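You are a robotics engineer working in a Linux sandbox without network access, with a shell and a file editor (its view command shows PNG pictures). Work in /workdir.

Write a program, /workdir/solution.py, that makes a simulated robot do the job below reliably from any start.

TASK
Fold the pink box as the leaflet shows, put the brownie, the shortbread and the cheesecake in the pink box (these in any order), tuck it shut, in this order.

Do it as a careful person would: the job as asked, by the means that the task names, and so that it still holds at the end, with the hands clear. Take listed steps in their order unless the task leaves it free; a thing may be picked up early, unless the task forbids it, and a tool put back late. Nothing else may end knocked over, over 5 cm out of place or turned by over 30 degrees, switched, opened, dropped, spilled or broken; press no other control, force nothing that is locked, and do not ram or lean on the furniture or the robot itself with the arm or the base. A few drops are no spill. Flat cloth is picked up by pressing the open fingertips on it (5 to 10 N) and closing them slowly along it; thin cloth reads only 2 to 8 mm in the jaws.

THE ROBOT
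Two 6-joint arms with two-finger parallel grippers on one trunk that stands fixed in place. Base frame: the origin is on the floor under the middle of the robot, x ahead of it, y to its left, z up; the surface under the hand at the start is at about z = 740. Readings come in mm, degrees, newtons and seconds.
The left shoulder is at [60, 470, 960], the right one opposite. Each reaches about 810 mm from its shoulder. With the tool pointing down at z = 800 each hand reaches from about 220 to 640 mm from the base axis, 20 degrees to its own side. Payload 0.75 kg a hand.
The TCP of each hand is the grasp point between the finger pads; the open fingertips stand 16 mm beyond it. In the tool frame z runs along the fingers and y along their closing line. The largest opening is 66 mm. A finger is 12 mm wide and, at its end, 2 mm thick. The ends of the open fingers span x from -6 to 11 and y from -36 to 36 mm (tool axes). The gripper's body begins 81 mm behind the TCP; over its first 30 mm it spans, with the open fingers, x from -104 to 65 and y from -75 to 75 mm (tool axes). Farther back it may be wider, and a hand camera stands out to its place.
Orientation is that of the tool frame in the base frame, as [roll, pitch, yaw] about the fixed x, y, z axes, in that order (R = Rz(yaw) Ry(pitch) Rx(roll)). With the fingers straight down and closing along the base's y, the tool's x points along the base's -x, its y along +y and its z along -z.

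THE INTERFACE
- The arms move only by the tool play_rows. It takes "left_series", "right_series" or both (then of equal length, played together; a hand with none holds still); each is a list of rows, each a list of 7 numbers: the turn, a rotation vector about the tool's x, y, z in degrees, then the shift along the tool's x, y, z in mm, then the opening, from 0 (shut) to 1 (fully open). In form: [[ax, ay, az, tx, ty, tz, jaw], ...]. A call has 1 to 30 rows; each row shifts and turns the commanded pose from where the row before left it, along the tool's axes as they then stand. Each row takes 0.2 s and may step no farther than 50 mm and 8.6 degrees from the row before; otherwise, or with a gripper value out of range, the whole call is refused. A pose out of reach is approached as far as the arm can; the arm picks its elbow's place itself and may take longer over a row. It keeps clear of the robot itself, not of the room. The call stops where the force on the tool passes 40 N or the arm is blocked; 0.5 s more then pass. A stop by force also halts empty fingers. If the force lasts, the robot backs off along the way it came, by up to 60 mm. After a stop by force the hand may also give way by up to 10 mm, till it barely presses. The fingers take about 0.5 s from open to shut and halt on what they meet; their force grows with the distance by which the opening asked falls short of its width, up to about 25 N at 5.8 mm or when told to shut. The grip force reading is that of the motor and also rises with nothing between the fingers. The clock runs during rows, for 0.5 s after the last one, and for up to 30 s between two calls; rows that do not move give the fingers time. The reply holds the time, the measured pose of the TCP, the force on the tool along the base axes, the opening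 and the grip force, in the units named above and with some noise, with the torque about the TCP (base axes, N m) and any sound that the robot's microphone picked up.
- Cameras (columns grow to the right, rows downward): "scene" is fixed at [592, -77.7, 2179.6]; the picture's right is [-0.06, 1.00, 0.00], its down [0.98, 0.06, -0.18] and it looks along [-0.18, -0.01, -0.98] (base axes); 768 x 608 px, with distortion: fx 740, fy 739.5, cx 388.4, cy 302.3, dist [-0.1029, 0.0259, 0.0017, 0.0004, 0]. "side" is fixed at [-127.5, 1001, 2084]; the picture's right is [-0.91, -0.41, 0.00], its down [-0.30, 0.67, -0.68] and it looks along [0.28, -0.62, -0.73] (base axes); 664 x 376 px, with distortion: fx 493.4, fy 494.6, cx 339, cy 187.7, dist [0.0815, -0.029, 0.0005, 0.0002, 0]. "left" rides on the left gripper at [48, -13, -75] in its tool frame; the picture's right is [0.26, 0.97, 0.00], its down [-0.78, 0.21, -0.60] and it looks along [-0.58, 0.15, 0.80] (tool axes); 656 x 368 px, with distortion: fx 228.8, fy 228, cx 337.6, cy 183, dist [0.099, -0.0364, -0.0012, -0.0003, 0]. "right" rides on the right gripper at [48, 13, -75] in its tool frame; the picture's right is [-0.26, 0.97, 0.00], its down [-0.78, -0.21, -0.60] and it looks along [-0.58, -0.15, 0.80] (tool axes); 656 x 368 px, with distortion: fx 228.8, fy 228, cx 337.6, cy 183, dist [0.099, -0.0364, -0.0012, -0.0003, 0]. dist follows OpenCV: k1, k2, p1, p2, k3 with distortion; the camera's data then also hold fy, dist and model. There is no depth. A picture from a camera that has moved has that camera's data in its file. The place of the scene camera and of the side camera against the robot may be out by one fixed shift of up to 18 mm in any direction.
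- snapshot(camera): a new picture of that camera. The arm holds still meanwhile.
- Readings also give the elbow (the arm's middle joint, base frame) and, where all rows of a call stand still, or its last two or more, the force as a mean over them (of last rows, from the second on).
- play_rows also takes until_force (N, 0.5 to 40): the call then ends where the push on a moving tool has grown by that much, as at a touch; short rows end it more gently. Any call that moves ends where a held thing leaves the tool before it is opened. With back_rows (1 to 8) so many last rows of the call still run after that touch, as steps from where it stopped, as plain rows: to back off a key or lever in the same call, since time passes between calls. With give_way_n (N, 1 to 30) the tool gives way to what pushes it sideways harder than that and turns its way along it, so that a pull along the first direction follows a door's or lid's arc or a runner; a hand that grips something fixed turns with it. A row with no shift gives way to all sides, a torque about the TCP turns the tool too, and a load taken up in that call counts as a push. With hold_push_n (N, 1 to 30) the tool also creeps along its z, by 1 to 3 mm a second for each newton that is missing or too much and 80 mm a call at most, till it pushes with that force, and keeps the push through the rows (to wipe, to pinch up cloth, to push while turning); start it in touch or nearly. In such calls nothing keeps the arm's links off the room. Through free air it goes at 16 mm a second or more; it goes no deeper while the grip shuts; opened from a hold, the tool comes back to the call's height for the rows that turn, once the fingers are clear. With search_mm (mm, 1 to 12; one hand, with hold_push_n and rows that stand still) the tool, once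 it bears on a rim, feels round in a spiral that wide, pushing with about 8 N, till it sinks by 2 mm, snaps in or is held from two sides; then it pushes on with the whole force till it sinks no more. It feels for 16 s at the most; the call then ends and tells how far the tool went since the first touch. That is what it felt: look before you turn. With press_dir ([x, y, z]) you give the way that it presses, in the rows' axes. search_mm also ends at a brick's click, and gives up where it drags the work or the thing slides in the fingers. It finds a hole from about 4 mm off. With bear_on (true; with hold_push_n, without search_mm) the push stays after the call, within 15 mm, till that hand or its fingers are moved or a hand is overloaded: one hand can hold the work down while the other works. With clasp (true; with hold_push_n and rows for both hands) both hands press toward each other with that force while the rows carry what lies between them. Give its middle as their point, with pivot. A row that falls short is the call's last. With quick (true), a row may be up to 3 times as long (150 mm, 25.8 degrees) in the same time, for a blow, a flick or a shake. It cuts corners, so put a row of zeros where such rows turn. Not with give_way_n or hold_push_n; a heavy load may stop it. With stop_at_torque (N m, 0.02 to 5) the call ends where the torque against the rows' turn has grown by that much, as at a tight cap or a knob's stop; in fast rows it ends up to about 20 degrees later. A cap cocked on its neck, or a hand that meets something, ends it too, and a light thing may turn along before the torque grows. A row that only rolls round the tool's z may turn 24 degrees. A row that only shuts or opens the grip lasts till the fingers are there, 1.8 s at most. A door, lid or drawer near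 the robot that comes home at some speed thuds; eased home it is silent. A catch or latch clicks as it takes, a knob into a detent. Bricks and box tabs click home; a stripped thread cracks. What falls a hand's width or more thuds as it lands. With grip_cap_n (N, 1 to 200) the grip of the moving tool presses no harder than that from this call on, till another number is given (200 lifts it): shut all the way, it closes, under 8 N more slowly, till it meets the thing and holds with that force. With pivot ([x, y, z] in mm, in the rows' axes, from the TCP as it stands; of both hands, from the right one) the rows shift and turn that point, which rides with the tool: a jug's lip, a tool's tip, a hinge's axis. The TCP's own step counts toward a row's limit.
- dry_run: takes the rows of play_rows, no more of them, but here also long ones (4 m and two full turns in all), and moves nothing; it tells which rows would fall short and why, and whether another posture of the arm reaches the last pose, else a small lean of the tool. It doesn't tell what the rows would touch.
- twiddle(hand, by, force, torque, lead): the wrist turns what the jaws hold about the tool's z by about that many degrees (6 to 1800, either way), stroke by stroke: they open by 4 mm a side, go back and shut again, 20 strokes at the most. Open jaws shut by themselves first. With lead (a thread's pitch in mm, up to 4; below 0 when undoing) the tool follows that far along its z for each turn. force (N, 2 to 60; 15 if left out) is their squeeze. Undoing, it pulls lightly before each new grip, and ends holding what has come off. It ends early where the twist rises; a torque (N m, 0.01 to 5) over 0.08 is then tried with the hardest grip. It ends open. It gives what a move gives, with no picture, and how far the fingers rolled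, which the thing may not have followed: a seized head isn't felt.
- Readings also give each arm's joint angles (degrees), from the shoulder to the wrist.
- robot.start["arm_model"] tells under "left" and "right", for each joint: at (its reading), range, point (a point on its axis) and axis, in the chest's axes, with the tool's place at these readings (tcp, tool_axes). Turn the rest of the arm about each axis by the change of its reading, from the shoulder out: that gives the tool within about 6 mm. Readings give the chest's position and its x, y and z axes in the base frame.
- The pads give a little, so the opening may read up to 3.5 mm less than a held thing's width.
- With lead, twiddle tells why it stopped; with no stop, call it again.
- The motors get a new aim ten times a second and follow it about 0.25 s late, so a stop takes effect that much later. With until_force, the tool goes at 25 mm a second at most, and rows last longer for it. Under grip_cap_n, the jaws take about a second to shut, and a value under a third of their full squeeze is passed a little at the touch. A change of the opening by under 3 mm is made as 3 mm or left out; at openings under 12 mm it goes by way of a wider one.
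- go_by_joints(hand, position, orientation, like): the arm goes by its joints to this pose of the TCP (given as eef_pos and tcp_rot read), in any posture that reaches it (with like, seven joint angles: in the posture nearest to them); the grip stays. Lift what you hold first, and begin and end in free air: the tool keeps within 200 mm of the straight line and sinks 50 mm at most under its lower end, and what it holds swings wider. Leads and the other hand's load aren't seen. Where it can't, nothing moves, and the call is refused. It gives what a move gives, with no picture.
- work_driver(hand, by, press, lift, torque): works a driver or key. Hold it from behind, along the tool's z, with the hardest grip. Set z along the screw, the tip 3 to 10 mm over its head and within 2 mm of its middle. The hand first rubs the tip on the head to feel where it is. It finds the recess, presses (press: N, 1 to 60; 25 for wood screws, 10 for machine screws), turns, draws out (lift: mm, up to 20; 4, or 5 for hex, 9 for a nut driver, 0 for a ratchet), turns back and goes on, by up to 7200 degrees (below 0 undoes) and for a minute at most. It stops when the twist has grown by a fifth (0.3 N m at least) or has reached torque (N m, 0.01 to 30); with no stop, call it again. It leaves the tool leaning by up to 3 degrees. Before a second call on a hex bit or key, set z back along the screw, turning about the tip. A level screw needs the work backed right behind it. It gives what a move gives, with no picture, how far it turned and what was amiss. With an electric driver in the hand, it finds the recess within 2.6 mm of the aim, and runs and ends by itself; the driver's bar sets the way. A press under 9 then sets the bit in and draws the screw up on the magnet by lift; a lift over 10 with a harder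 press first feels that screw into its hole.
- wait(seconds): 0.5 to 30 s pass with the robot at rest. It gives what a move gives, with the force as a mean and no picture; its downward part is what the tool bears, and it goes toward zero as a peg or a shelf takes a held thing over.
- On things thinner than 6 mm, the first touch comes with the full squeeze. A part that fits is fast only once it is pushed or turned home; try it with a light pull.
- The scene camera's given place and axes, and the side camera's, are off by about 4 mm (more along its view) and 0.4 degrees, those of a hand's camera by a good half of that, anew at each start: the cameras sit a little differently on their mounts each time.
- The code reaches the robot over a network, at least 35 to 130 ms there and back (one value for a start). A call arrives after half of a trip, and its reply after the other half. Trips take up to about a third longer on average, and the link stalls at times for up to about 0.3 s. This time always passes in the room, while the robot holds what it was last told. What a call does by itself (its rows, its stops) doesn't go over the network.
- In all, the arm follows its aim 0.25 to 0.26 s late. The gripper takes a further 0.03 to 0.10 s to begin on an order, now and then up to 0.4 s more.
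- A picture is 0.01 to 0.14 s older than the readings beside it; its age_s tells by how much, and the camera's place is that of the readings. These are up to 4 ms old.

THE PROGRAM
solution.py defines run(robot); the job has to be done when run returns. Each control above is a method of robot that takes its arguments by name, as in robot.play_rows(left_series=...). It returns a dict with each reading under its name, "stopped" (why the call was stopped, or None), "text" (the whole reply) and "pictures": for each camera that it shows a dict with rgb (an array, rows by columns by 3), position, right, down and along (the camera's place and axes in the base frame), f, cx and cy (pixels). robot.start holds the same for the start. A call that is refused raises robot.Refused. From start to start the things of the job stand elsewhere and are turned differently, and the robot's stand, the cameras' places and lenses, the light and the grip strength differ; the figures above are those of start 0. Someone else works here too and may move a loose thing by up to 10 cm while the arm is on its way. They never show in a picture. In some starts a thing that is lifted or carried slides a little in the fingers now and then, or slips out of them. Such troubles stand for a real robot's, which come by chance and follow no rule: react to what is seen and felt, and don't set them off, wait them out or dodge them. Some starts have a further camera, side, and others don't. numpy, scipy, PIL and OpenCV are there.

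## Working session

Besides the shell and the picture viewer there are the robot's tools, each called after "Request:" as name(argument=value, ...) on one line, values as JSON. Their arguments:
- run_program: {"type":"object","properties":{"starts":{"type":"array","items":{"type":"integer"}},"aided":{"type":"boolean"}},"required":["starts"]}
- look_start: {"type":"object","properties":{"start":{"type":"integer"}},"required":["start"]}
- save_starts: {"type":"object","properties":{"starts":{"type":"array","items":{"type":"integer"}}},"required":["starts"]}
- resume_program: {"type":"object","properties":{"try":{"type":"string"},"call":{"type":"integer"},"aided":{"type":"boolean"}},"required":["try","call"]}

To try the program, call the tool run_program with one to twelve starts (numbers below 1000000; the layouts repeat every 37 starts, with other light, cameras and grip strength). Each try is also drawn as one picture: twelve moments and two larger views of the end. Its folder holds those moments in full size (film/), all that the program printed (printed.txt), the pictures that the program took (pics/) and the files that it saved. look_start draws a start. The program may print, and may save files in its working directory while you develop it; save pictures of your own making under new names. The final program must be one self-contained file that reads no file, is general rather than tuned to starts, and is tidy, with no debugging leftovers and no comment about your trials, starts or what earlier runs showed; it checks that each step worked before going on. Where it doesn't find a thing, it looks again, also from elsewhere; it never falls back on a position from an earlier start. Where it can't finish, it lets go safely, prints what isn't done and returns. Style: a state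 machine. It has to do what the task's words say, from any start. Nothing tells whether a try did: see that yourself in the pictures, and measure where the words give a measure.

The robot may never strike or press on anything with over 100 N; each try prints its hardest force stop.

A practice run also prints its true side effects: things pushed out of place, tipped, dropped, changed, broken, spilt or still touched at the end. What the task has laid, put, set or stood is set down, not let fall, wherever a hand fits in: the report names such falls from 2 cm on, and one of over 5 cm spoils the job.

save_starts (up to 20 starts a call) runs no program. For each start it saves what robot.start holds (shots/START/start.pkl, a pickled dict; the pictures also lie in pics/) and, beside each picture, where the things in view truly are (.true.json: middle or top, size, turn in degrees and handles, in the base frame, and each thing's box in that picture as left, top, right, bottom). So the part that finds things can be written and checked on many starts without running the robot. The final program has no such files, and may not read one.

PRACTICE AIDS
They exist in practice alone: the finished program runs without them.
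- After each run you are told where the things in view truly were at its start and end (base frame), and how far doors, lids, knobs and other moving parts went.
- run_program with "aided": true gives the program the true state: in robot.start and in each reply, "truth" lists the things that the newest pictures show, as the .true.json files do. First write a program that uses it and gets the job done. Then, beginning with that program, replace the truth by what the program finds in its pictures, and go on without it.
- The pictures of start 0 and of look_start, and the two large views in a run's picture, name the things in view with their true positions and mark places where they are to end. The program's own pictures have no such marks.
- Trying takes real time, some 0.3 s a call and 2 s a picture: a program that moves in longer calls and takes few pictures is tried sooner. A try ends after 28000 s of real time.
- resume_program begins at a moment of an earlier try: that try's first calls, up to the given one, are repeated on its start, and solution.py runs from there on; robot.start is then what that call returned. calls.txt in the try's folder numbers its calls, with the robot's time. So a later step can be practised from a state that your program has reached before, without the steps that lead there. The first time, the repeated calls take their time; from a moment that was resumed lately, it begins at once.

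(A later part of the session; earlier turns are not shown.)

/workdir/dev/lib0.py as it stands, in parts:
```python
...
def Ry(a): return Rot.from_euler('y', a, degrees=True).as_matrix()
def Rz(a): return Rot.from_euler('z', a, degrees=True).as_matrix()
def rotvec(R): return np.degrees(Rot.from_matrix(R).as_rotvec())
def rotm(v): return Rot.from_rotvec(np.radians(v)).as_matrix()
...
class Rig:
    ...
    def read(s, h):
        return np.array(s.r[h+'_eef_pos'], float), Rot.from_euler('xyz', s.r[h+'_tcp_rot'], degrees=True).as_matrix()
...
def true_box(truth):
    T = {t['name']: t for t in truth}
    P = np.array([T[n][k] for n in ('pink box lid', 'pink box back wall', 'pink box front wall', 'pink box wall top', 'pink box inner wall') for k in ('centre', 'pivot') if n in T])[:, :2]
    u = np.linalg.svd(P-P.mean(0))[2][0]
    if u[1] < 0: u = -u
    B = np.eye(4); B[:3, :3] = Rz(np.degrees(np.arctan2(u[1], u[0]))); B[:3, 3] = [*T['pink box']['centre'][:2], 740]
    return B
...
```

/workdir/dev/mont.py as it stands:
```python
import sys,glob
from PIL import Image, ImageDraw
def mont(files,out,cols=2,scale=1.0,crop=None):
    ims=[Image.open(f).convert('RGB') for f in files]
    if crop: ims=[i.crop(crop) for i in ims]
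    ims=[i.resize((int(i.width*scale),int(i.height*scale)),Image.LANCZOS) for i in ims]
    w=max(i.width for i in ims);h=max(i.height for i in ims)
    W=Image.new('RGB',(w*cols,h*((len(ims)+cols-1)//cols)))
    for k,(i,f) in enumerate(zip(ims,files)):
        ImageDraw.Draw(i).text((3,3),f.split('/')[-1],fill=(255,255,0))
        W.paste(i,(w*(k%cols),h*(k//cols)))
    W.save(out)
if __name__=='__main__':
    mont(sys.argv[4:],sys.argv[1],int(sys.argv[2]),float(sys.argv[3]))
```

Request:
run_program(starts=[8,14], aided=true)

```text
start 8: the program ran to its end; ended at 113 s after 92 calls; force stops 0; side effects: none; picture: runs/004_start8/film.png
truly, at the start (base frame, mm): pink box middle [403.0, -156.0, 741.0], turned 179.0 degrees; brownie middle [291.0, 159.0, 751.0], turned -125.0 degrees; pink box inside top [403.0, -158.0, 743.0], turned 179.0 degrees; shortbread middle [394.0, 163.0, 749.0], turned 60.0 degrees; cheesecake middle [539.0, 135.0, 751.0], turned 57.0 degrees; pink box right side middle [286.0, -154.0, 741.0], turned to 0.0 degrees (shut 90.0, open 0.0); pink box right front ear middle [288.0, -32.0, 741.0], turned to -0.0 degrees (shut 90.0, open 0.0); pink box front wall middle [405.0, -34.0, 741.0], turned to -0.0 degrees (shut 90.0, open 0.0); pink box wall top middle [405.0, -5.0, 741.0], turned to -0.0 degrees (shut 90.0, open 0.0); pink box right back ear middle [284.0, -276.0, 741.0], turned to 0.0 degrees (shut 90.0, open 0.0); pink box inner wall middle [406.0, 24.0, 741.0], turned to 0.0 degrees (shut 90.0, open 0.0); pink box back wall middle [401.0, -278.0, 741.0], turned to -0.0 degrees (shut 90.0, open 0.0); pink box left side middle [520.0, -158.0, 741.0], turned to 0.0 degrees (shut 90.0, open 0.0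); pink box left front ear middle [522.0, -35.0, 741.0], turned to -0.0 degrees (shut 90.0, open 0.0); pink box right lid wing middle [292.0, -397.0, 741.0], turned to 0.0 degrees (shut 90.0, open 0.0); pink box left back ear middle [518.0, -280.0, 741.0], turned to 0.0 degrees (shut 90.0, open 0.0)
truly, at the end (base frame, mm): pink box middle [403.0, -156.0, 741.0], turned 179.0 degrees; brownie middle [291.0, 159.0, 751.0], turned -125.0 degrees; pink box inside top [403.0, -158.0, 743.0], turned 179.0 degrees; shortbread middle [394.0, 163.0, 749.0], turned 60.0 degrees; cheesecake middle [539.0, 135.0, 751.0], turned 57.0 degrees; pink box right lid wing middle [292.0, -397.0, 741.0], turned to 0.0 degrees (shut 90.0, open 0.0); pink box right side middle [286.0, -154.0, 741.0], turned to 0.0 degrees (shut 90.0, open 0.0); pink box right front ear middle [288.0, -32.0, 741.0], turned to -0.0 degrees (shut 90.0, open 0.0); pink box lid middle [399.0, -395.0, 741.0], turned to 0.0 degrees (shut 90.0, open 0.0); pink box lid flap middle [398.0, -508.0, 741.0], turned to 0.0 degrees (shut 90.0, open 0.0); pink box front wall middle [405.0, -34.0, 741.0], turned to -0.0 degrees (shut 90.0, open 0.0); pink box right back ear middle [284.0, -276.0, 741.0], turned to 0.0 degrees (shut 90.0, open 0.0); pink box wall top middle [405.0, -5.0, 741.0], turned to -0.0 degrees (shut 90.0, open 0.0); pink box inner wall middle [406.0, 24.0, 741.0], turned to 0.0 degrees (shut 90.0, open 0.0); pink box back wall middle [401.0, -278.0, 741.0], turned to -0.0 degrees (shut 90.0, open 0.0); pink box left side middle [520.0, -158.0, 741.0], turned to 0.0 degrees (shut 90.0, open 0.0)
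truly, parts that move: pink box right side turns from 90 (shut) to 0 (open) degrees: 0 at the start, 0 to 0 on the way, 0 at the end; pink box right front ear turns from 90 (shut) to 0 (open) degrees: -0 at the start, -0 to -0 on the way, -0 at the end; pink box front wall turns from 90 (shut) to 0 (open) degrees: -0 at the start, -0 to -0 on the way, -0 at the end; pink box wall top turns from 90 (shut) to 0 (open) degrees: -0 at the start, -0 to -0 on the way, -0 at the end; pink box right back ear turns from 90 (shut) to 0 (open) degrees: 0 at the start, 0 to 0 on the way, 0 at the end; pink box inner wall turns from 90 (shut) to 0 (open) degrees: 0 at the start, 0 to 0 on the way, 0 at the end; pink box back wall turns from 90 (shut) to 0 (open) degrees: -0 at the start, -0 to -0 on the way, -0 at the end; pink box left side turns from 90 (shut) to 0 (open) degrees: 0 at the start, 0 to 0 on the way, 0 at the end
7  -3. ] [-10.  -38.6  49.8] [-3.6, 6.3, 0.9] [67.5, 69.6, 0.0, 16.9, -4.9, 63.5, 94.3]
   !! ['left hand out of reach, approached as far as the arm can: row 1 (row 1: joint 2 at its end (1 is at the shoulder); short by 5.0 mm and 6.0 degrees)']
left 11 -60 10 2 [ -44.8 -109.3  -16.3] [-38.6  -3.9  84.7] [0.3, -0.4, 0.1] [67.5, 69.8, 0.0, 16.6, -5.7, 63.9, 93.9]
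   !! ['left hand out of reach, approached as far as the arm can: row 9 (row 9: joint 6 at its end (1 is at the shoulder); short by 2.0 mm and 7.0 degrees)']
left 12 58 33 4 [ -20.  -116.6   -7.5] [-20.6 -30.6  34. ] [7.2, -10.6, -2.0] [67.3, 56.8, 0.0, 57.9, -28.1, 14.6, 171.9]
   !! ['left hand out of reach, approached as far as the arm can: row 6 (row 6: joint 2 at its end (1 is at the shoulder); short by 4.0 mm and 6.0 degrees)']
left 13 -68 43 2 [-72.3 -83.8  -5.4] [-38.5 -15.6 119.6] [-1.1, 2.2, 1.2] [61.0, 70.0, 0.0, 16.5, 16.3, 59.7, 100.9]
   !! ['left hand out of reach, approached as far as the arm can: row 1 (row 1: joint 2 at its end (1 is at the shoulder); short by 11.0 mm and 6.0 degrees)']
left 14 -75 8 7 [-46.4 -36.8 -41.5] [-36.8  27.8 117.1] [-0.2, -0.5, 1.4] [61.0, 70.0, 0.0, 16.7, 15.4, 60.1, 100.9]
left 15 -55 23 -14 [-60.5 -91.1 -35.5] [-36.6  27.6 117.6] [-0.4, 3.2, 5.0] [63.6, 70.1, 0.0, 45.8, 88.6, 8.0, 48.1]
left 16 -73 8 -12 [-68.7 -89.9 -51.6] [-35.5  26.6 117.8] [4.2, -10.0, -2.3] [67.1, 55.3, 0.0, 54.7, 1.1, 18.8, 116.6]
   !! ['left hand out of reach, approached as far as the arm can: row 4 (row 4: joint 6 at its end (1 is at the shoulder); short by 7.0 mm and 8.0 degrees)']
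left 17 73 36 7 [-111.2 -160.    44.9] [-20.5 -39.4  16.1] [1.6, 2.3, 4.5] [69.5, 55.8, 0.0, 57.3, -33.0, 10.4, 170.9]
   !! ['left hand out of reach, approached as far as the arm can: row 6 (row 6: joint 2 at its end (1 is at the shoulder); short by 5.0 mm and 6.0 degrees)']
left 18 -61 16 -16 [ -96.  -105.4   32.4] [-32.2   3.1  93.3] [-1.3, 3.0, 1.4] [69.0, 70.3, 0.0, 19.3, 3.8, 44.3, 99.3]
   !! ['left hand out of reach, approached as far as the arm can: row 1 (row 1: joint 2 at its end (1 is at the shoulder); short by 9.0 mm and 6.0 degrees)']
left 19 -34 4 10 [-102.3 -145.3   50.7] [-56.3   8.8  63.9] [-2.7, 8.5, 0.0] [69.0, 70.9, 0.0, 18.5, 3.6, 45.4, 99.6]
left 20 -11 31 -14 [-31.5 -98.9 107.2] [-56.3   8.7  64.3] [-3.3, 6.9, 3.6] [63.1, 67.1, 0.0, 37.1, 111.1, 19.2, 18.3]
left 21 -45 19 -1 [-92.2 -91.7  33. ] [-54.5   8.7  64.3] [-0.7, 0.4, -3.9] [60.7, 66.4, 0.0, 36.6, 43.4, 32.4, 47.8]

start 14: the program ran to its end; ended at 114 s after 92 calls; force stops 0; side effects: none; picture: runs/004_start14/film.png
truly, at the start (base frame, mm): pink box middle [411.0, -153.0, 741.0], turned -165.0 degrees; brownie middle [398.0, 126.0, 751.0], turned 7.0 degrees; pink box inside top [411.0, -155.0, 743.0], turned -165.0 degrees; shortbread middle [506.0, 86.0, 749.0], turned -109.0 degrees; cheesecake middle [604.0, 142.0, 751.0], turned -166.0 degrees; pink box right side middle [297.0, -183.0, 741.0], turned to 0.0 degrees (shut 90.0, open 0.0); pink box right front ear middle [266.0, -64.0, 741.0], turned to -0.0 degrees (shut 90.0, open 0.0); pink box front wall middle [380.0, -35.0, 741.0], turned to -0.0 degrees (shut 90.0, open 0.0); pink box right back ear middle [328.0, -300.0, 741.0], turned to 0.0 degrees (shut 90.0, open 0.0); pink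 box wall top middle [372.0, -7.0, 741.0], turned to -0.0 degrees (shut 90.0, open 0.0); pink box back wall middle [442.0, -271.0, 741.0], turned to -0.0 degrees (shut 90.0, open 0.0); pink box inner wall middle [365.0, 21.0, 741.0], turned to 0.0 degrees (shut 90.0, open 0.0); pink box left side middle [524.0, -123.0, 741.0], turned to 0.0 degrees (shut 90.0, open 0.0); pink box left front ear middle [493.0, -5.0, 741.0], turned to -0.0 degrees (shut 90.0, open 0.0); pink box left back ear middle [555.0, -241.0, 741.0], turned to 0.0 degrees (shut 90.0, open 0.0); pink box right lid wing middle [368.0, -415.0, 741.0], turned to 0.0 degrees (shut 90.0, open 0.0)
truly, at the end (base frame, mm): pink box middle [411.0, -152.0, 742.0], turned -165.0 degrees; brownie middle [398.0, 126.0, 751.0], turned 7.0 degrees; pink box inside top [411.0, -154.0, 743.0], turned -165.0 degrees; shortbread middle [506.0, 86.0, 749.0], turned -109.0 degrees; cheesecake middle [604.0, 142.0, 751.0], turned -166.0 degrees; pink box right side middle [297.0, -182.0, 742.0], turned to 0.0 degrees (shut 90.0, open 0.0); pink box right front ear middle [266.0, -63.0, 741.0], turned to 0.0 degrees (shut 90.0, open 0.0); pink box right lid wing middle [368.0, -414.0, 741.0], turned to 0.0 degrees (shut 90.0, open 0.0); pink box front wall middle [380.0, -34.0, 742.0], turned to 0.0 degrees (shut 90.0, open 0.0); pink box wall top middle [372.0, -6.0, 742.0], turned to -0.0 degrees (shut 90.0, open 0.0); pink box inner wall middle [365.0, 22.0, 742.0], turned to -0.0 degrees (shut 90.0, open 0.0); pink box right back ear middle [328.0, -300.0, 742.0], turned to -0.0 degrees (shut 90.0, open 0.0); pink box back wall middle [441.0, -271.0, 742.0], turned to -0.0 degrees (shut 90.0, open 0.0); pink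 box left side middle [524.0, -123.0, 742.0], turned to 0.0 degrees (shut 90.0, open 0.0); pink box left front ear middle [493.0, -4.0, 741.0], turned to 0.0 degrees (shut 90.0, open 0.0); pink box lid middle [471.0, -384.0, 741.0], turned to 0.0 degrees (shut 90.0, open 0.0)
truly, parts that move: pink box right side turns from 90 (shut) to 0 (open) degrees: 0 at the start, 0 to 0 on the way, 0 at the end; pink box right front ear turns from 90 (shut) to 0 (open) degrees: -0 at the start, -0 to -0 on the way, 0 at the end; pink box front wall turns from 90 (shut) to 0 (open) degrees: -0 at the start, -0 to -0 on the way, 0 at the end; pink box right back ear turns from 90 (shut) to 0 (open) degrees: 0 at the start, 0 to 0 on the way, -0 at the end; pink box wall top turns from 90 (shut) to 0 (open) degrees: -0 at the start, -0 to -0 on the way, -0 at the end; pink box back wall turns from 90 (shut) to 0 (open) degrees: -0 at the start, -0 to -0 on the way, -0 at the end; pink box inner wall turns from 90 (shut) to 0 (open) degrees: 0 at the start, 0 to 0 on the way, -0 at the end; pink box left side turns from 90 (shut) to 0 (open) degrees: 0 at the start, 0 to 0 on the way, 0 at the end
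5.2] [-10.7 -40.2  46.1] [-4.3, 7.1, 2.3] [67.0, 68.9, 0.0, 16.6, -4.7, 64.6, 89.7]
   !! ['left hand out of reach, approached as far as the arm can: row 1 (row 1: joint 2 at its end (1 is at the shoulder); short by 5.0 mm and 6.0 degrees)']
left 11 -60 10 2 [ -48.8 -109.1   -5.4] [-38.6  -4.6  81. ] [-0.7, 2.5, 1.7] [67.0, 68.9, 0.0, 16.2, -5.1, 65.1, 89.4]
   !! ['left hand out of reach, approached as far as the arm can: row 10 (row 10: joint 6 at its end (1 is at the shoulder); short by 2.0 mm and 7.0 degrees)']
left 12 58 33 4 [ -26.9 -116.8   -7.2] [-21.8 -26.6  37.5] [0.9, -1.3, -0.4] [66.7, 56.1, 0.0, 59.7, -25.7, 12.1, 174.3]
   !! ['left hand out of reach, approached as far as the arm can: row 6 (row 6: joint 2 at its end (1 is at the shoulder); short by 3.0 mm and 4.0 degrees)']
left 13 -68 43 2 [-73.4 -84.5  15.3] [-39.4 -12.9 119.2] [-7.2, 11.7, 5.8] [59.7, 68.5, 0.0, 16.4, 19.0, 60.4, 98.5]
   !! ['left hand out of reach, approached as far as the arm can: row 1 (row 1: joint 2 at its end (1 is at the shoulder); short by 10.0 mm and 6.0 degrees)']
left 14 -75 8 7 [-46.6 -37.5 -14.4] [-38.   30.3 115.6] [-3.5, 8.1, 6.2] [59.7, 68.7, 0.0, 14.9, 17.5, 61.7, 98.7]
left 15 -55 23 -14 [-63.2 -91.9 -29.8] [-36.3  29.1 116.7] [0.8, 0.3, 1.2] [62.6, 69.7, 0.0, 46.1, 91.3, 10.3, 45.2]
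left 16 -73 8 -12 [-72.4 -87.5 -51.7] [-34.6  28.3 117. ] [4.5, -5.9, -2.4] [65.8, 54.5, 0.0, 56.6, 10.2, 17.6, 107.4]
   !! ['left hand out of reach, approached as far as the arm can: row 4 (row 4: joint 6 at its end (1 is at the shoulder); short by 4.0 mm and 5.0 degrees)']
left 17 73 36 7 [-114.2 -160.1   46.4] [-22.5 -35.9  19.5] [0.7, -0.1, 3.5] [68.6, 55.1, 0.0, 59.1, -33.8, 7.4, 176.2]
   !! ['left hand out of reach, approached as far as the arm can: row 6 (row 6: joint 2 at its end (1 is at the shoulder); short by 3.0 mm and 3.0 degrees)']
left 18 -61 16 -16 [ -98.5 -104.8   32.5] [-31.5   4.4  92.1] [-4.3, 10.5, 2.4] [67.8, 69.5, 0.0, 21.0, 7.6, 43.7, 95.4]
   !! ['left hand out of reach, approached as far as the arm can: row 1 (row 1: joint 2 at its end (1 is at the shoulder); short by 8.0 mm and 6.0 degrees)']
left 19 -34 4 10 [-102.2 -147.5   78.1] [-58.   10.7  63.2] [-5.5, 15.3, 6.2] [67.8, 69.0, 0.0, 18.0, 6.6, 46.0, 96.9]
left 20 -11 31 -14 [ -33.8 -100.   108.8] [-56.   10.2  63.8] [-1.6, 3.2, 2.9] [62.1, 67.9, 0.0, 35.2, 107.0, 21.0, 23.2]
left 21 -45 19 -1 [-93.2 -93.9  39.5] [-54.7  10.5  63.8] [-2.8, 2.5, -2.1] [59.6, 67.6, 0.0, 33.2, 44.9, 35.4, 46.9]
```

```bash
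cd /workdir; head -34 runs/004_start8/printed.txt | cut -c1-200; cat > dev/kin.py <<'E'
import numpy as np, pickle
from scipy.spatial.transform import Rotation as Rot
d=pickle.load(open('/workdir/shots/8/start.pkl','rb'))
for h in('left','right'):
    m=d['arm_model'][h]
    # bring to the zero configuration
    T=np.eye(4); P=np.array(m['point']);A=np.array(m['axis']);at=np.array(m['at']);tcp=np.array(m['tcp']);Rt=np.array(m['tool_axes'])
    for i in range(7):
        if i==2: continue
        R=Rot.from_rotvec(-np.radians(at[i])*A[i]/np.linalg.norm(A[i])).as_matrix()
        P[i+1:]=(P[i+1:]-P[i])@R.T+P[i];A[i+1:]=A[i+1:]@R.T;tcp=R@(tcp-P[i])+P[i];Rt=Rt@R.T
    print(h,P.round(1),A.round(3),tcp.round(1),Rt.round(3),sep='\n')
E
python3 dev/kin.py; python3 -c "
import pickle
for s in range(37):
    d=pickle.load(open(f'/workdir/shots/{s}/start.pkl','rb'));print(s,d['left_eef_pos'],d['right_eef_pos'],d['chest position'],d['arm_model']['left']['point'][1],d['pictures']['right']['f'],d['pictures']['right']['rgb'].shape,d['pictures']['scene']['position'],d['pictures']['scene']['f'])
" | head -12
```

```text
   !! ['right hand out of reach, approached as far as the arm can: row 8 (row 8: joint 5 at its end (1 is at the shoulder); short by 16.0 mm and 3.0 degrees)']
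right 0 2 43 -14 [-31.4  14.   34.1] [ 2.4 -7.  -1.6] [-10.2, -7.2, -0.6] [36.1, 61.5, 0.0, 29.6, 11.0, 124.8, 33.6]
right 1 52 18 2 [-31.8  14.4  15.9] [ 1.9 -6.6 -1.5] [5.4, 6.4, -1.5] [55.1, 31.1, 0.0, 80.7, -0.9, 81.2, 5.2]
right 2 -27 35 -8 [-30.8  16.3  23.6] [ 2.4 -6.9 -0.6] [4.2, 2.7, -0.4] [31.9, 31.3, 0.0, 86.4, 24.1, 82.5, 48.4]
right 3 -47 12 10 [-36.7  11.4  21.7] [ 2.2 -6.7 -1.2] [4.6, 4.1, -0.2] [45.5, 7.6, 0.0, 108.1, 10.5, 47.6, 88.3]
right 4 74 33 2 [-37.7  11.3  24.9] [ 2.9 -7.2 -1.5] [-1.5, -2.2, 0.8] [52.0, 27.8, 0.0, 79.6, -12.9, 97.6, -17.1]
right 5 3 5 5 [-38.3  12.6  25.2] [ 2.1 -6.4 -0.4] [6.2, 5.0, 0.6] [43.4, 23.3, 0.0, 83.6, 4.7, 67.8, 39.5]
right 6 -74 24 -2 [-34.6  13.2  18.6] [ 2.3 -6.8 -1.2] [4.2, 2.7, -1.0] [45.0, 9.6, 0.0, 110.4, 25.9, 45.9, 102.0]
right 7 15 12 14 [-38.7  11.   27.8] [ 2.5 -6.6 -1.6] [-4.9, -4.5, 0.0] [40.3, 20.1, 0.0, 92.6, 16.5, 65.8, 20.9]
right 8 -56 37 7 [-37.2  12.4  25. ] [ 2.8 -6.5 -0.4] [5.1, 2.7, -0.6] [24.7, 17.5, 0.0, 103.9, 45.3, 58.4, 56.9]
right 9 -49 4 14 [-34.9  10.   35. ] [ 2.5 -6.5 -1. ] [-4.9, -4.7, 1.4] [46.8, 22.7, 0.0, 94.0, -1.6, 42.4, 98.1]
right 10 -36 0 6 [-30.1   9.9  32.7] [ 2.5 -6.8 -1.8] [-4.9, -5.1, 0.0] [48.1, 26.7, 0.0, 90.0, -3.4, 51.2, 87.6]
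right 11 -46 29 12 [-33.9  13.1  26.5] [ 2.5 -6.5 -1.2] [5.5, 2.7, -1.1] [25.5, 22.0, 0.0, 100.7, 38.8, 53.7, 50.9]
right 12 63 19 4 [-37.1  11.3  19.9] [ 2.2 -6.9 -1.6] [-1.7, -4.1, 0.5] [55.6, 26.2, 0.0, 80.7, -2.7, 86.7, -4.3]
right 13 52 40 6 [-29.2  15.7  27.1] [ 2.7 -6.8 -0.5] [-7.3, -8.7, 0.7] [50.7, 53.6, 0.0, 49.0, 3.1, 110.9, 2.4]
right 14 53 3 13 [-30.   15.8  18.2] [ 1.9 -6.3 -1.2] [5.1, 4.2, -0.7] [44.6, 20.2, 0.0, 103.0, 11.3, 56.1, -13.8]
right 15 31 8 -4 [-29.9  15.3  15.5] [ 2.4 -6.7 -1.1] [2.8, 4.1, -2.2] [52.2, 18.1, 0.0, 104.1, -5.2, 60.9, 25.4]
right 16 -63 28 -5 [-33.4  13.5  33.9] [ 2.8 -6.8 -1. ] [-4.6, -2.7, -0.4] [34.8, 26.6, 0.0, 90.8, 31.8, 60.3, 80.2]
right 17 59 28 12 [-25.3  16.4  29.2] [ 3.  -7.2 -1.7] [0.2, 1.2, 2.4] [46.4, 41.8, 0.0, 68.1, 4.3, 93.0, -7.8]
right 18 79 11 -10 [-35.2  13.1  16.9] [ 2.1 -6.4 -1.1] [3.9, 5.3, -1.0] [57.9, 14.2, 0.0, 104.2, -19.1, 64.8, -11.8]
right 19 32 6 -5 [-33.5  11.6  28. ] [ 2.4 -6.8 -0.7] [-4.5, -4.6, -0.2] [51.9, 26.3, 0.0, 87.5, -6.9, 67.5, 23.7]
right 20 14 38 9 [-32.2  13.9  26.4] [ 2.7 -7.1 -0.9] [-5.8, -4.5, 0.3] [37.9, 37.6, 0.0, 75.6, 21.4, 90.8, 22.7]
right 21 -62 9 -9 [-31.7  13.9  19.8] [ 2.6 -6.4 -1.1] [4.2, 4.7, -0.5] [42.5, 18.6, 0.0, 99.2, 9.8, 61.9, 100.2]
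   !! ['left hand out of reach, approached as far as the arm can: row 14 (row 14: the arm is stretched; short by 29.0 mm and 4.0 degrees)']
left 0 75 35 12 [-12.   61.3  14.6] [ 1.5 -5.  -8.4] [-2.0, 1.4, 0.4] [43.7, 65.6, 0.0, 13.8, 32.4, 96.1, 110.9]
left 1 30 23 -17 [-16.4  69.6  -4.7] [ 2.8 -3.4 -8.1] [8.9, -10.1, -2.5] [51.8, 59.1, 0.0, 42.8, 23.0, 68.4, 70.2]
   !! ['left hand out of reach, approached as far as the arm can: row 2 (row 2: joint 2 at its end (1 is at the shoulder); short by 8.0 mm and 6.0 degrees)']
left 2 1 35 -8 [-42.3  37.2   4.9] [ -2.8 -15.4  16.4] [-3.4, 3.1, 0.4] [50.1, 70.4, 0.0, 18.3, 24.1, 87.1, 67.1]
left 3 74 18 -8 [-42.3  45.9  12.1] [ -2.8 -15.4  16.4] [-4.9, 10.5, -0.6] [62.3, 50.6, 0.0, 46.4, -14.2, 55.7, 157.2]
   !! ['left hand out of reach, approached as far as the arm can: row 10 (row 10: the arm is stretched; short by 2.0 mm and 8.0 degrees)']
left 4 -50 18 -11 [-56.2  27.6   4.9] [-10.  -12.6  70.2] [-1.2, 1.0, 1.7] [57.0, 62.6, 0.0, 16.2, 7.5, 85.6, 77.5]
left 5 20 31 1 [ -7.3 -28.4 -21.6] [ -8.2 -12.9  69.8] [6.7, -11.1, -0.5] [61.6, 53.7, 0.0, 44.0, 4.9, 49.6, 145.5]
   !! ['left hand out of reach, approached as far as the arm can: row 4 (row 4: joint 2 at its end (1 is at the shoulder); short by 4.0 mm and 5.0 degrees)']
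left 6 -48 44 10 [-21.2 -57.   33.8] [-18.4 -20.9 119.2] [0.1, -2.1, 1.4] [57.8, 66.8, 0.0, 17.4, 20.1, 72.6, 118.9]
left
[[ 60.  470.  -48. ]
 [ 60.  470.    0. ]
 [ 60.  470.    0. ]
 [119.5 469.9 300. ]
 [119.5 470.  500. ]
 [119.6 470.  600. ]
 [119.5 470.  704.7]]
[[ 0.  0. -1.]
 [-0.  1.  0.]
 [ 0.  0.  0.]
 [-0.  1. -0.]
 [-0.  0. -1.]
 [-0.  1.  0.]
 [ 0.  0. -1.]]
[119.5 469.9 799.7]
[[ 1.    -0.001  0.001]
 [ 0.001  1.     0.   ]
 [-0.001 -0.     1.   ]]
right
[[  60.  -470.   -48.1]
 [  60.  -470.     0. ]
 [  60.  -470.     0. ]
 [ 119.5 -470.1  300. ]
 [ 119.4 -470.   500. ]
 [ 119.5 -469.9  600. ]
 [ 119.5 -470.   704.7]]
[[ 0.  0.  1.]
 [ 0.  1.  0.]
 [ 0.  0.  0.]
 [ 0.  1. -0.]
 [-0.  0.  1.]
 [ 0.  1. -0.]
 [-0.  0.  1.]]
[ 119.3 -470.   799.7]
[[ 1.     0.001  0.001]
 [-0.001  1.    -0.   ]
 [-0.001  0.     1.   ]]
0 [327.0, 134.2, 1019.0] [381.1, -169.7, 990.2] [-0.0, -0.0, 960.2] [60.0, 470.0, 0.0] 228.8 (368, 656, 3) [ 592.   -77.7 2179.6] 740.0
1 [333.9, 114.7, 981.8] [404.0, -199.6, 965.5] [0.0, -0.0, 960.0] [60.0, 470.0, 0.0] 228.8 (368, 656, 3) [ 491.2  -18.7 2147.2] 740.0
2 [392.7, 305.3, 1029.6] [284.8, -46.3, 1061.8] [0.1, -0.1, 959.9] [60.0, 470.0, 0.0] 228.8 (368, 656, 3) [ 320.2  233.3 1710.8] 557.7
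3 [345.9, 66.7, 984.7] [318.3, -319.9, 1047.2] [-0.1, 0.0, 960.0] [60.0, 470.0, 0.0] 228.8 (368, 656, 3) [ -64.4 -436.2 2082.6] 740.0
4 [351.5, 31.0, 1029.6] [365.8, -318.1, 1046.4] [0.1, -0.0, 959.9] [60.0, 470.0, 0.0] 228.8 (368, 656, 3) [ 458.8 -285.5 1801.5] 578.8
5 [357.3, 217.8, 1042.7] [348.4, -46.5, 969.4] [-0.1, -0.0, 960.0] [60.0, 470.0, 0.0] 228.8 (368, 656, 3) [ 207.1   30.5 1774.1] 576.0
6 [328.9, 129.2, 1004.7] [379.9, -171.1, 964.1] [-0.0, -0.0, 959.9] [60.0, 470.0, 0.0] 228.8 (368, 656, 3) [  41.2 -155.5 1727.1] 642.0
7 [365.6, 202.2, 997.8] [277.9, -77.6, 1072.0] [0.1, 0.0, 959.9] [60.0, 470.0, 0.0] 228.8 (368, 656, 3) [ 302.4 -304.8 1751.1] 536.9
8 [310.9, 170.0, 1070.5] [269.0, -105.1, 1057.2] [0.0, -0.1, 959.9] [60.0, 470.0, 0.0] 228.8 (368, 656, 3) [ 122.1 -140.4 1803.2] 649.3
9 [410.0, 356.6, 1032.6] [350.3, -30.5, 1025.7] [-0.1, 0.0, 960.2] [60.0, 470.0, 0.0] 228.8 (368, 656, 3) [ 210.7  417.7 2081.6] 740.0
10 [343.5, 83.5, 995.4] [366.2, -200.3, 1022.3] [-0.3, 0.0, 960.2] [60.0, 470.0, 0.0] 228.8 (368, 656, 3) [ -42.4 -374.2 2082.6] 740.0
11 [384.3, 162.3, 972.4] [380.7, -169.6, 987.1] [-0.1, -0.0, 960.0] [60.0, 470.0, 0.0] 228.8 (368, 656, 3) [ 177.2 -166.6 1836.2] 677.7
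```

```bash
cd /workdir; cat > dev/kinlib.py <<'E'
SIDE = {'left': -1., 'right': 1.}
Q_MIN = np.array([-175, -104, 2, -175, -105, -175.]); Q_MAX = np.array([175, 70, 178, 175, 126, 175.])
def shoulder(h): return np.array([60., -470*SIDE[h], 960.])
def fk(h, q):
    s = SIDE[h]; A = Rz(s*q[0]); F = A @ Ry(q[1]+q[2])
    R = F @ Rz(s*q[3]) @ Ry(q[4]) @ Rz(s*q[5])
    return shoulder(h) + A @ Ry(q[1]) @ [59.5, 0, 300] + F[:, 2]*300 + R[:, 2]*199.7, R
def ik(h, p, R, near=None):
    s = SIDE[h]; w = np.asarray(p) - R[:, 2]*199.7 - shoulder(h)
    q1 = np.degrees(np.arctan2(w[1], w[0])); r = np.hypot(w[0], w[1]); d = np.hypot(r, w[2]); L = np.hypot(59.5, 300)
    c = (d*d - L*L - 300**2)/(2*L*300)
    if abs(c) > 1: return None
    e = np.arccos(c); a = np.arctan2(r, w[2]) - np.arctan2(300*np.sin(e), L+300*np.cos(e)); o = np.arctan2(59.5, 300)
    q2 = np.degrees(a-o); q3 = np.degrees(e+o)
    W = (Rz(q1) @ Ry(q2+q3)).T @ R
    q5 = np.degrees(np.arccos(np.clip(W[2, 2], -1, 1))); q4 = np.degrees(np.arctan2(W[1, 2], W[0, 2])); q6 = np.degrees(np.arctan2(W[2, 1], -W[2, 0]))
    return np.array([s*q1, q2, q3, s*q4, q5, s*q6])
def jread(r, h): return np.delete(np.array(r[h+'_joint angles'], float), 2)
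E
cat > dev/vis0.py <<'E'
def project(cam, Pc):
    x = Pc[..., 0]/Pc[..., 2]; y = Pc[..., 1]/Pc[..., 2]
    k1, k2, p1, p2, k3 = cam['dist']; r2 = x*x+y*y; g = 1+k1*r2+k2*r2*r2+k3*r2**3
    return np.stack([cam['f']*(x*g+2*p1*x*y+p2*(r2+2*x*x))+cam['cx'], cam['fy']*(y*g+p1*(r2+2*y*y)+2*p2*x*y)+cam['cy']], -1)
def unproject(cam, uv):
    K = np.array([[cam['f'], 0, cam['cx']], [0, cam['fy'], cam['cy']], [0, 0, 1.]])
    xy = cv2.undistortPointsIter(np.asarray(uv, float).reshape(-1, 1, 2), K, np.array(cam['dist'], float), None, None, (3, 30, 1e-9)).reshape(-1, 2)
    return np.c_[xy, np.ones(len(xy))]
def campose(cam):
    T = np.eye(4); T[:3, :3] = Rot.from_matrix(np.stack([cam['right'], cam['down'], cam['along']], 1)).as_matrix(); T[:3, 3] = cam['position']; return T
def hom(p, R):
    T = np.eye(4); T[:3, :3] = R; T[:3, 3] = p; return T
def app(T, P): return np.asarray(P, float) @ T[:3, :3].T + T[:3, 3]
inv = np.linalg.inv
HALF = [(203.3, 0), (203.3, 32.5), (206.3, 34.5), (206.3, 66), (203.3, 68), (203.3, 86), (154.4, 88.5), (147.7, 88.5), (147.7, 92), (96.6, 92), (96.6, 94.5), (152.5, 94.5), (152.5, 131), (133, 141), (93.2, 141), (93.2, 142.7), (-93.2, 142.7), (-93.2, 141), (-132, 141), (-152, 131), (-152, 94.5), (-96.6, 94.5), (-96.6, 92), (-147.7, 92), (-147.7, 87.2), (-155, 87.2), (-156, 95), (-162, 105), (-178, 118), (-202, 130.5), (-308, 130.5), (-325, 87.2), (-331, 87.2), (-331, 83), (-374.5, 70.5)]
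OUT = np.array(HALF + [(u, -v) for u, v in HALF[:0:-1]])
SLOTS = [np.array([(88, s*33), (91.8, s*33), (91.8, s*68), (88, s*68)])[::-s] for s in (1, -1)]
def pinkness(rgb):
    f = cv2.GaussianBlur(rgb.astype(np.float32), (0, 0), 0.7)+2; r, g, b = f[..., 0], f[..., 1], f[..., 2]
    return b/g, r/g, f
def samples(polys, ds=3):
    P = []; N = []
    for poly in polys:
        for a, b in zip(poly, np.roll(poly, -1, 0)):
            L = np.linalg.norm(b-a)
            if L < 6: continue
            t = (b-a)/L
            for s in np.linspace(2, L-2, max(2, int(L/ds))): P.append(a+t*s); N.append([t[1], -t[0]])
    return np.array(P), np.array(N)
def flat_fit(cam, T, radii=(30, 20, 12, 6, 4, 3, 3), dbg=None):
    """T: box -> camera"""
    bg, rg, f = pinkness(cam['rgb'])
    blue = f[..., 2]; H, W = blue.shape
    pink = ((bg > 0.85) & (rg > 1.13) & (blue > 50)).astype(np.float32)
    wood = ((bg < 0.72) & (rg > 1.2) & (f[..., 0] > 45)).astype(np.float32)
    P2, N2 = samples([OUT]+SLOTS)
    for rad in radii:
        c = inv(T)[:3, 3]
        z = np.where(((c[:2]-P2)*N2).sum(1) > 0, 0.3, 2.9)
        P = np.c_[P2, z]; N = np.c_[N2, 0*z]; Tn = np.c_[-N2[:, 1], N2[:, 0], 0*z]
        Pc = app(T, P); uv = project(cam, Pc)
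        t = project(cam, app(T, P+Tn*.5))-uv; n = np.c_[t[:, 1], -t[:, 0]]; n /= np.linalg.norm(n, axis=1)[:, None]
        n *= np.sign(((project(cam, app(T, P+N*.5))-uv)*n).sum(1))[:, None]
        ok = (Pc[:, 2] > 20) & (np.hypot(Pc[:, 0], Pc[:, 1]) < 1.6*Pc[:, 2]) & (uv[:, 0] > 4) & (uv[:, 0] < W-5) & (uv[:, 1] > 4) & (uv[:, 1] < H-5)
        P, uv, n = P[ok], uv[ok], n[ok]
        if len(P) < 20: return T, 0, 9, 9
        s = np.arange(-rad-3, rad+3.1, .5)
        G = (uv[:, None]+s[None, :, None]*n[:, None]).astype(np.float32)
        smp = lambda im: cv2.remap(im, G[..., 0], G[..., 1], cv2.INTER_LINEAR, borderMode=cv2.BORDER_CONSTANT)
        pk, wd, bl = smp(pink), smp(wood), smp(blue)
        sc = (bl[:, 5:-7]-bl[:, 7:-5])*(pk[:, :-12] > .5)*((wd[:, 12:] > .5) | (wd[:, 9:-3] > .5))
        sc = sc*(1-0.3*np.abs(s[6:-6])/rad)
        k = sc.argmax(1); i = np.arange(len(k)); good = (sc[i, k] > 8) & (k > 0) & (k < sc.shape[1]-1)
        gr = bl[:, 5:-7]-bl[:, 7:-5]; kk = np.clip(k, 1, sc.shape[1]-2)
        a, b, c = gr[i, kk-1], gr[i, kk], gr[i, kk+1]
        off = s[6:-6][k]+.5*np.clip(.5*(a-c)/np.minimum(a-2*b+c, -1e-3), -1, 1)
        P, n, tgt = P[good], n[good], (uv+off[:, None]*n)[good]
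        if len(P) < 20: return T, 0, 9, 9
        for it in range(4):
            res = lambda T: ((project(cam, app(T, P))-tgt)*n).sum(1)
            r0 = res(T); D = lambda x: hom(x[:3], rotm(x[3:]))
            J = np.stack([(res(D(e*.01)@T)-r0)/.01 for e in np.eye(6)], 1)
            w = 1/(1+(r0/max(.6, rad/4))**2)
            Hs = J.T@(J*w[:, None])+np.diag([.02]*3+[.05]*3)*(rad*rad/4)
            T = D(np.linalg.solve(Hs, -J.T@(w*r0)))@T
    r0 = res(T)
    cov = inv(Hs)
    if dbg is not None:
        im = cv2.resize(cam['rgb'][..., ::-1], None, fx=2, fy=2)
        for q in project(cam, app(T, P)): cv2.circle(im, tuple(int(v) for v in q*2+1), 1, (0, 255, 0))
        cv2.imwrite(dbg, im)
    return T, int((abs(r0) < 1).sum()), float(np.median(abs(r0))), float(np.sqrt(np.trace(cov[:3, :3])))
E
cat > dev/a1.py <<'E'
import sys
for f in('lib0','kinlib','vis0'): exec(open(f'/workdir/dev/{f}.py').read())
L=pickle.load(open(sys.argv[1]+'/log.pkl','rb'))
B=true_box(L['start']['truth'])
for i,e in enumerate(x for x in L['log'] if x['kind']=='snap'):
    h=e['cam'];cam=e['pic'];C=campose(cam);r=e['r']
    Tt=hom(r[h+'_eef_pos'],Rot.from_euler('xyz',r[h+'_tcp_rot'],degrees=True).as_matrix())
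    T,n,m,sd=flat_fit(cam,inv(C)@B,dbg=f'/tmp/f{i}.png')
    Ct=B@inv(T); Tt2=Ct@inv(C)@Tt
    q=jread(r,h); q2=ik(h,Tt2[:3,3],Tt2[:3,:3])
    print(i,h,n,round(m,2),round(sd,1),'dp',Tt2[:3,3]-Tt[:3,3],'dr',rotvec(Tt2[:3,:3]@Tt[:3,:3].T),'q',q,'dq',None if q2 is None else q2-q)
print((inv(Tt)@C).round(4).tolist())
E
python3 dev/a1.py runs/004_start8; python3 dev/mont.py /tmp/a.png 3 0.5 /tmp/f{0,1,2,3,4,5,6,7,8,9,10,11}.png
```

```text
0 right 290 0.12 0.8 dp [-0.1  1.9  0.4] dr [-1.4 -0.1 -0.9] q [ 36.1  61.5  29.6  11.  124.8  33.6] dq [ 0.3  1.7 -3.3 -0.1  2.   2.1]
1 right 245 0.12 1.2 dp [-1.4 -1.2 -0.6] dr [-0.8 -0.3 -0.9] q [55.1 31.1 80.7 -0.9 81.2  5.2] dq [ 0.2  0.1  0.1 -0.5  0.2  1.5]
2 right 227 0.11 0.9 dp [-0.2  0.9 -0.1] dr [-1.2  0.4 -0.8] q [31.9 31.3 86.4 24.1 82.5 48.4] dq [ 0.4  0.3 -0.7 -0.5  0.5  1.9]
3 right 346 0.15 1.1 dp [ 0.1  0.3 -0.7] dr [-0.5  0.3 -1. ] q [ 45.5   7.6 108.1  10.5  47.6  88.3] dq [ 0.3  0.3 -0.3 -0.9  0.4  1.9]
4 right 335 0.14 0.8 dp [-1.2 -0.2  0.1] dr [-0.9 -0.7 -1. ] q [ 52.   27.8  79.6 -12.9  97.6 -17.1] dq [ 0.3  0.2 -0.1 -0.4  0.6  1.5]
5 right 190 0.13 1.4 dp [-1.   0.9 -0.9] dr [-0.6  0.1 -1.1] q [43.4 23.3 83.6  4.7 67.8 39.5] dq [ 0.4  0.3 -0.4 -0.7  0.4  1.8]
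6 right 280 0.24 0.8 dp [-0.1 -0.3 -1.7] dr [-0.6  0.3 -0.9] q [ 45.    9.6 110.4  25.9  45.9 102. ] dq [ 0.2  0.3 -0.2 -0.9  0.1  1.8]
7 right 244 0.3 0.9 dp [-1.6  0.2 -0.9] dr [-0.7  0.3 -1. ] q [40.3 20.1 92.6 16.5 65.8 20.9] dq [ 0.3  0.1 -0.1 -0.6  0.2  1.7]
8 right 252 0.14 0.9 dp [ 1.   0.9 -0.3] dr [-0.7  1.2 -0.7] q [ 24.7  17.5 103.9  45.3  58.4  56.9] dq [ 0.1  0.5 -0.9 -0.8  0.7  2.1]
9 right 292 0.13 1.1 dp [ 2.6  0.6 -0.2] dr [-0.3  0.8 -0.9] q [46.8 22.7 94.  -1.6 42.4 98.1] dq [-0.1  0.8 -1.4  0.   1.5  0.9]
10 right 306 0.17 0.6 dp [ 0.1  0.8 -0.4] dr [-0.4  0.1 -1. ] q [48.1 26.7 90.  -3.4 51.2 87.6] dq [ 0.3  0.4 -0.5 -0.7  0.6  1.7]
11 right 229 0.17 0.8 dp [ 0.7  1.4 -0.2] dr [-0.7  1.1 -0.8] q [ 25.5  22.  100.7  38.8  53.7  50.9] dq [ 0.2  0.5 -1.  -1.   0.8  2.3]
12 right 273 0.11 1.4 dp [-1.4 -0.3 -0.7] dr [-0.9 -0.4 -1.1] q [55.6 26.2 80.7 -2.7 86.7 -4.3] dq [ 0.3  0.3 -0.2 -0.5  0.5  1.6]
13 right 219 0.16 1.0 dp [-1.6 -0.4 -0.1] dr [-1.2 -0.7 -0.8] q [ 50.7  53.6  49.    3.1 110.9   2.4] dq [ 0.3  0.   0.1 -0.5  0.2  1.5]
14 right 206 0.11 1.3 dp [-1.8 -1.5 -0.7] dr [-0.7  0.2 -0.8] q [ 44.6  20.2 103.   11.3  56.1 -13.8] dq [ 0.2 -0.   0.1 -0.4  0.2  1.4]
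15 right 279 0.16 0.5 dp [-1.4 -0.7 -1. ] dr [-0.6 -0.3 -1. ] q [ 52.2  18.1 104.1  -5.2  60.9  25.4] dq [ 0.3  0.2  0.1 -0.6  0.2  1.7]
16 right 194 0.23 0.9 dp [ 1.5 -0.2 -0.6] dr [-0.7  0.9 -0.7] q [34.8 26.6 90.8 31.8 60.3 80.2] dq [ 0.   0.6 -1.  -0.5  0.9  1.6]
17 right 240 0.15 0.9 dp [-0.8 -0.9  0.4] dr [-1.1 -0.2 -0.9] q [46.4 41.8 68.1  4.3 93.  -7.8] dq [ 0.2  0.1 -0.2 -0.4  0.6  1.4]
18 right 223 0.11 1.8 dp [-1.2 -1.4 -0.7] dr [-0.4 -0.3 -1. ] q [ 57.9  14.2 104.2 -19.1  64.8 -11.8] dq [ 0.3  0.   0.2 -0.4  0.4  1.5]
19 right 262 0.16 0.9 dp [-0.5 -0.5 -0.9] dr [-0.5 -0.1 -1. ] q [51.9 26.3 87.5 -6.9 67.5 23.7] dq [ 0.1  0.2 -0.2 -0.5  0.4  1.3]
20 right 295 0.21 0.6 dp [-1.3 -0.3 -0.1] dr [-1.2  0.1 -0.9] q [37.9 37.6 75.6 21.4 90.8 22.7] dq [ 0.2 -0.   0.1 -0.4  0.1  1.6]
21 right 311 0.11 0.8 dp [ 0.8  0.5 -0.6] dr [-0.8  0.1 -1. ] q [ 42.5  18.6  99.2   9.8  61.9 100.2] dq [ 0.2  0.5 -0.6 -0.6  0.6  1.6]
22 left 194 0.1 2.4 dp [-0.6 -5.1 -0.2] dr [ 0.4 -0.4  2.9] q [ 43.7  65.6  13.8  32.4  96.1 110.9] dq [ 0.6 -3.9  7.7 -1.1 -5.   0.9]
23 left 198 0.3 0.5 dp [-0.8 -4.2 -0.8] dr [-0.  -0.5  2.8] q [51.8 59.1 42.8 23.  68.4 70.2] dq [ 0.7 -0.4  1.  -0.9 -2.1  3.1]
24 left 198 0.23 0.6 dp [ 3.3 -9.4 10.4] dr [-1.4 -2.1  2.9] q [50.1 70.4 18.3 24.1 87.1 67.1] dq [ 0.7 -2.5  2.9 -0.9 -4.   2.1]
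25 left 242 0.14 1.5 dp [-5.2 -5.3  1.9] dr [-2.  -0.1  1.7] q [ 62.3  50.6  46.4 -14.2  55.7 157.2] dq [ 0.8 -0.5  1.1 -1.  -1.7  3.6]
26 left 253 0.13 1.0 dp [-1.4 -5.1  0.7] dr [-0.8 -0.7  2.7] q [57.  62.6 16.2  7.5 85.6 77.5] dq [ 0.7 -2.1  4.2 -1.1 -3.5  2.9]
27 left 276 0.21 0.7 dp [-6.  -4.4  1.4] dr [-1.4 -0.1  2. ] q [ 61.6  53.7  44.    4.9  49.6 145.5] dq [ 1.  -1.   2.  -1.4 -2.7  3.6]
28 left 280 0.24 0.9 dp [-2.5 -5.2  4.2] dr [-1.  -0.4  2.6] q [ 57.8  66.8  17.4  20.1  72.6 118.9] dq [ 0.7 -3.4  6.2 -0.7 -4.9  2. ]
29 left 194 0.16 1.0 dp [-8.1 -6.2  1.6] dr [-2.5  0.2  0.9] q [ 71.6  53.6  50.1 -30.1  49.6 174. ] dq [ 0.9 -0.4  1.1 -1.1 -1.6  3.7]
30 left 195 0.15 1.0 dp [-7.9 -6.   1.7] dr [-2.4  0.1  1. ] q [ 71.6  54.1  48.9 -30.   50.8 174. ] dq [ 0.9 -0.3  0.8 -1.1 -1.5  3.6]
31 left 191 0.15 1.0 dp [-7.9 -5.9  1.4] dr [-2.4  0.   1. ] q [ 71.6  54.4  48.1 -29.2  51.6 174. ] dq [ 0.9 -0.4  1.1 -1.1 -1.7  3.7]
32 left 227 0.1 1.5 dp [-3.9 -6.   2.7] dr [-1.8 -0.3  2.1] q [67.5 69.6 16.9 -4.9 63.5 94.3] dq [ 0.8 -0.7  1.4 -1.5 -2.2  3.7]
33 left 216 0.09 1.4 dp [-3.9 -5.3  2.5] dr [-1.8 -0.2  2.1] q [67.5 69.8 16.6 -5.7 63.9 93.9] dq [ 0.8 -1.5  3.  -1.4 -2.9  3.6]
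34 left 156 0.29 1.0 dp [-9.7 -4.8  2.3] dr [-2.2  1.3  0.2] q [ 67.3  56.8  57.9 -28.1  14.6 171.9] dq [ 0.7 -0.3  1.  -1.8 -1.9  4.2]
35 left 231 0.12 1.1 dp [-1.6 -5.5  6.8] dr [-1.6  0.1  2.3] q [ 61.   70.   16.5  16.3  59.7 100.9] dq [ 0.6 -2.2  3.9 -0.7 -3.8  2.6]
36 left 222 0.16 1.0 dp [-2.4 -3.5  1.8] dr [-1.1  0.4  2.2] q [ 61.   70.   16.7  15.4  60.1 100.9] dq [ 0.5 -2.5  5.1 -0.5 -4.   2.3]
37 left 117 0.27 0.8 dp [-3.9  0.2 -3.1] dr [-0.1  1.2  1.9] q [63.6 70.1 45.8 88.6  8.  48.1] dq [ 0.8 -0.2  1.   3.5 -1.9 -1.3]
38 left 250 0.2 1.0 dp [-6.6 -3.8  3. ] dr [-1.9  0.8  1.1] q [ 67.1  55.3  54.7   1.1  18.8 116.6] dq [ 0.7 -0.4  1.  -1.8 -1.9  4.1]
39 left 204 0.2 1.1 dp [-11.5  -5.    1.5] dr [-1.9  1.2  0. ] q [ 69.5  55.8  57.3 -33.   10.4 170.9] dq [ 0.9 -0.2  0.8 -5.5 -1.5  7.6]
40 left 264 0.18 1.2 dp [-5.5 -3.6  2.1] dr [-1.7  0.4  1.7] q [69.  70.3 19.3  3.8 44.3 99.3] dq [ 0.8 -2.2  4.8 -1.6 -4.2  3.6]
41 left 256 0.14 1.2 dp [-5.2 -3.8  2.5] dr [-1.7  0.4  1.7] q [69.  70.9 18.5  3.6 45.4 99.6] dq [ 0.8 -1.7  3.8 -1.4 -3.5  3.4]
42 left 274 0.11 1.2 dp [-3.9 -1.  -5.3] dr [0.9 2.  1.3] q [ 63.1  67.1  37.1 111.1  19.2  18.3] dq [ 0.8 -0.5  1.1  0.6 -2.   1.4]
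43 left 229 0.1 1.0 dp [-2.3 -2.   0.6] dr [-0.5  0.6  2.3] q [60.7 66.4 36.6 43.4 32.4 47.8] dq [ 0.7 -0.9  1.9 -0.6 -2.7  2.5]
[[0.2553, -0.7749, -0.5782, 48.2516], [0.9669, 0.2048, 0.1524, -11.8718], [0.0004, -0.598, 0.8015, -75.0557], [0.0, 0.0, 0.0, 1.0]]
```

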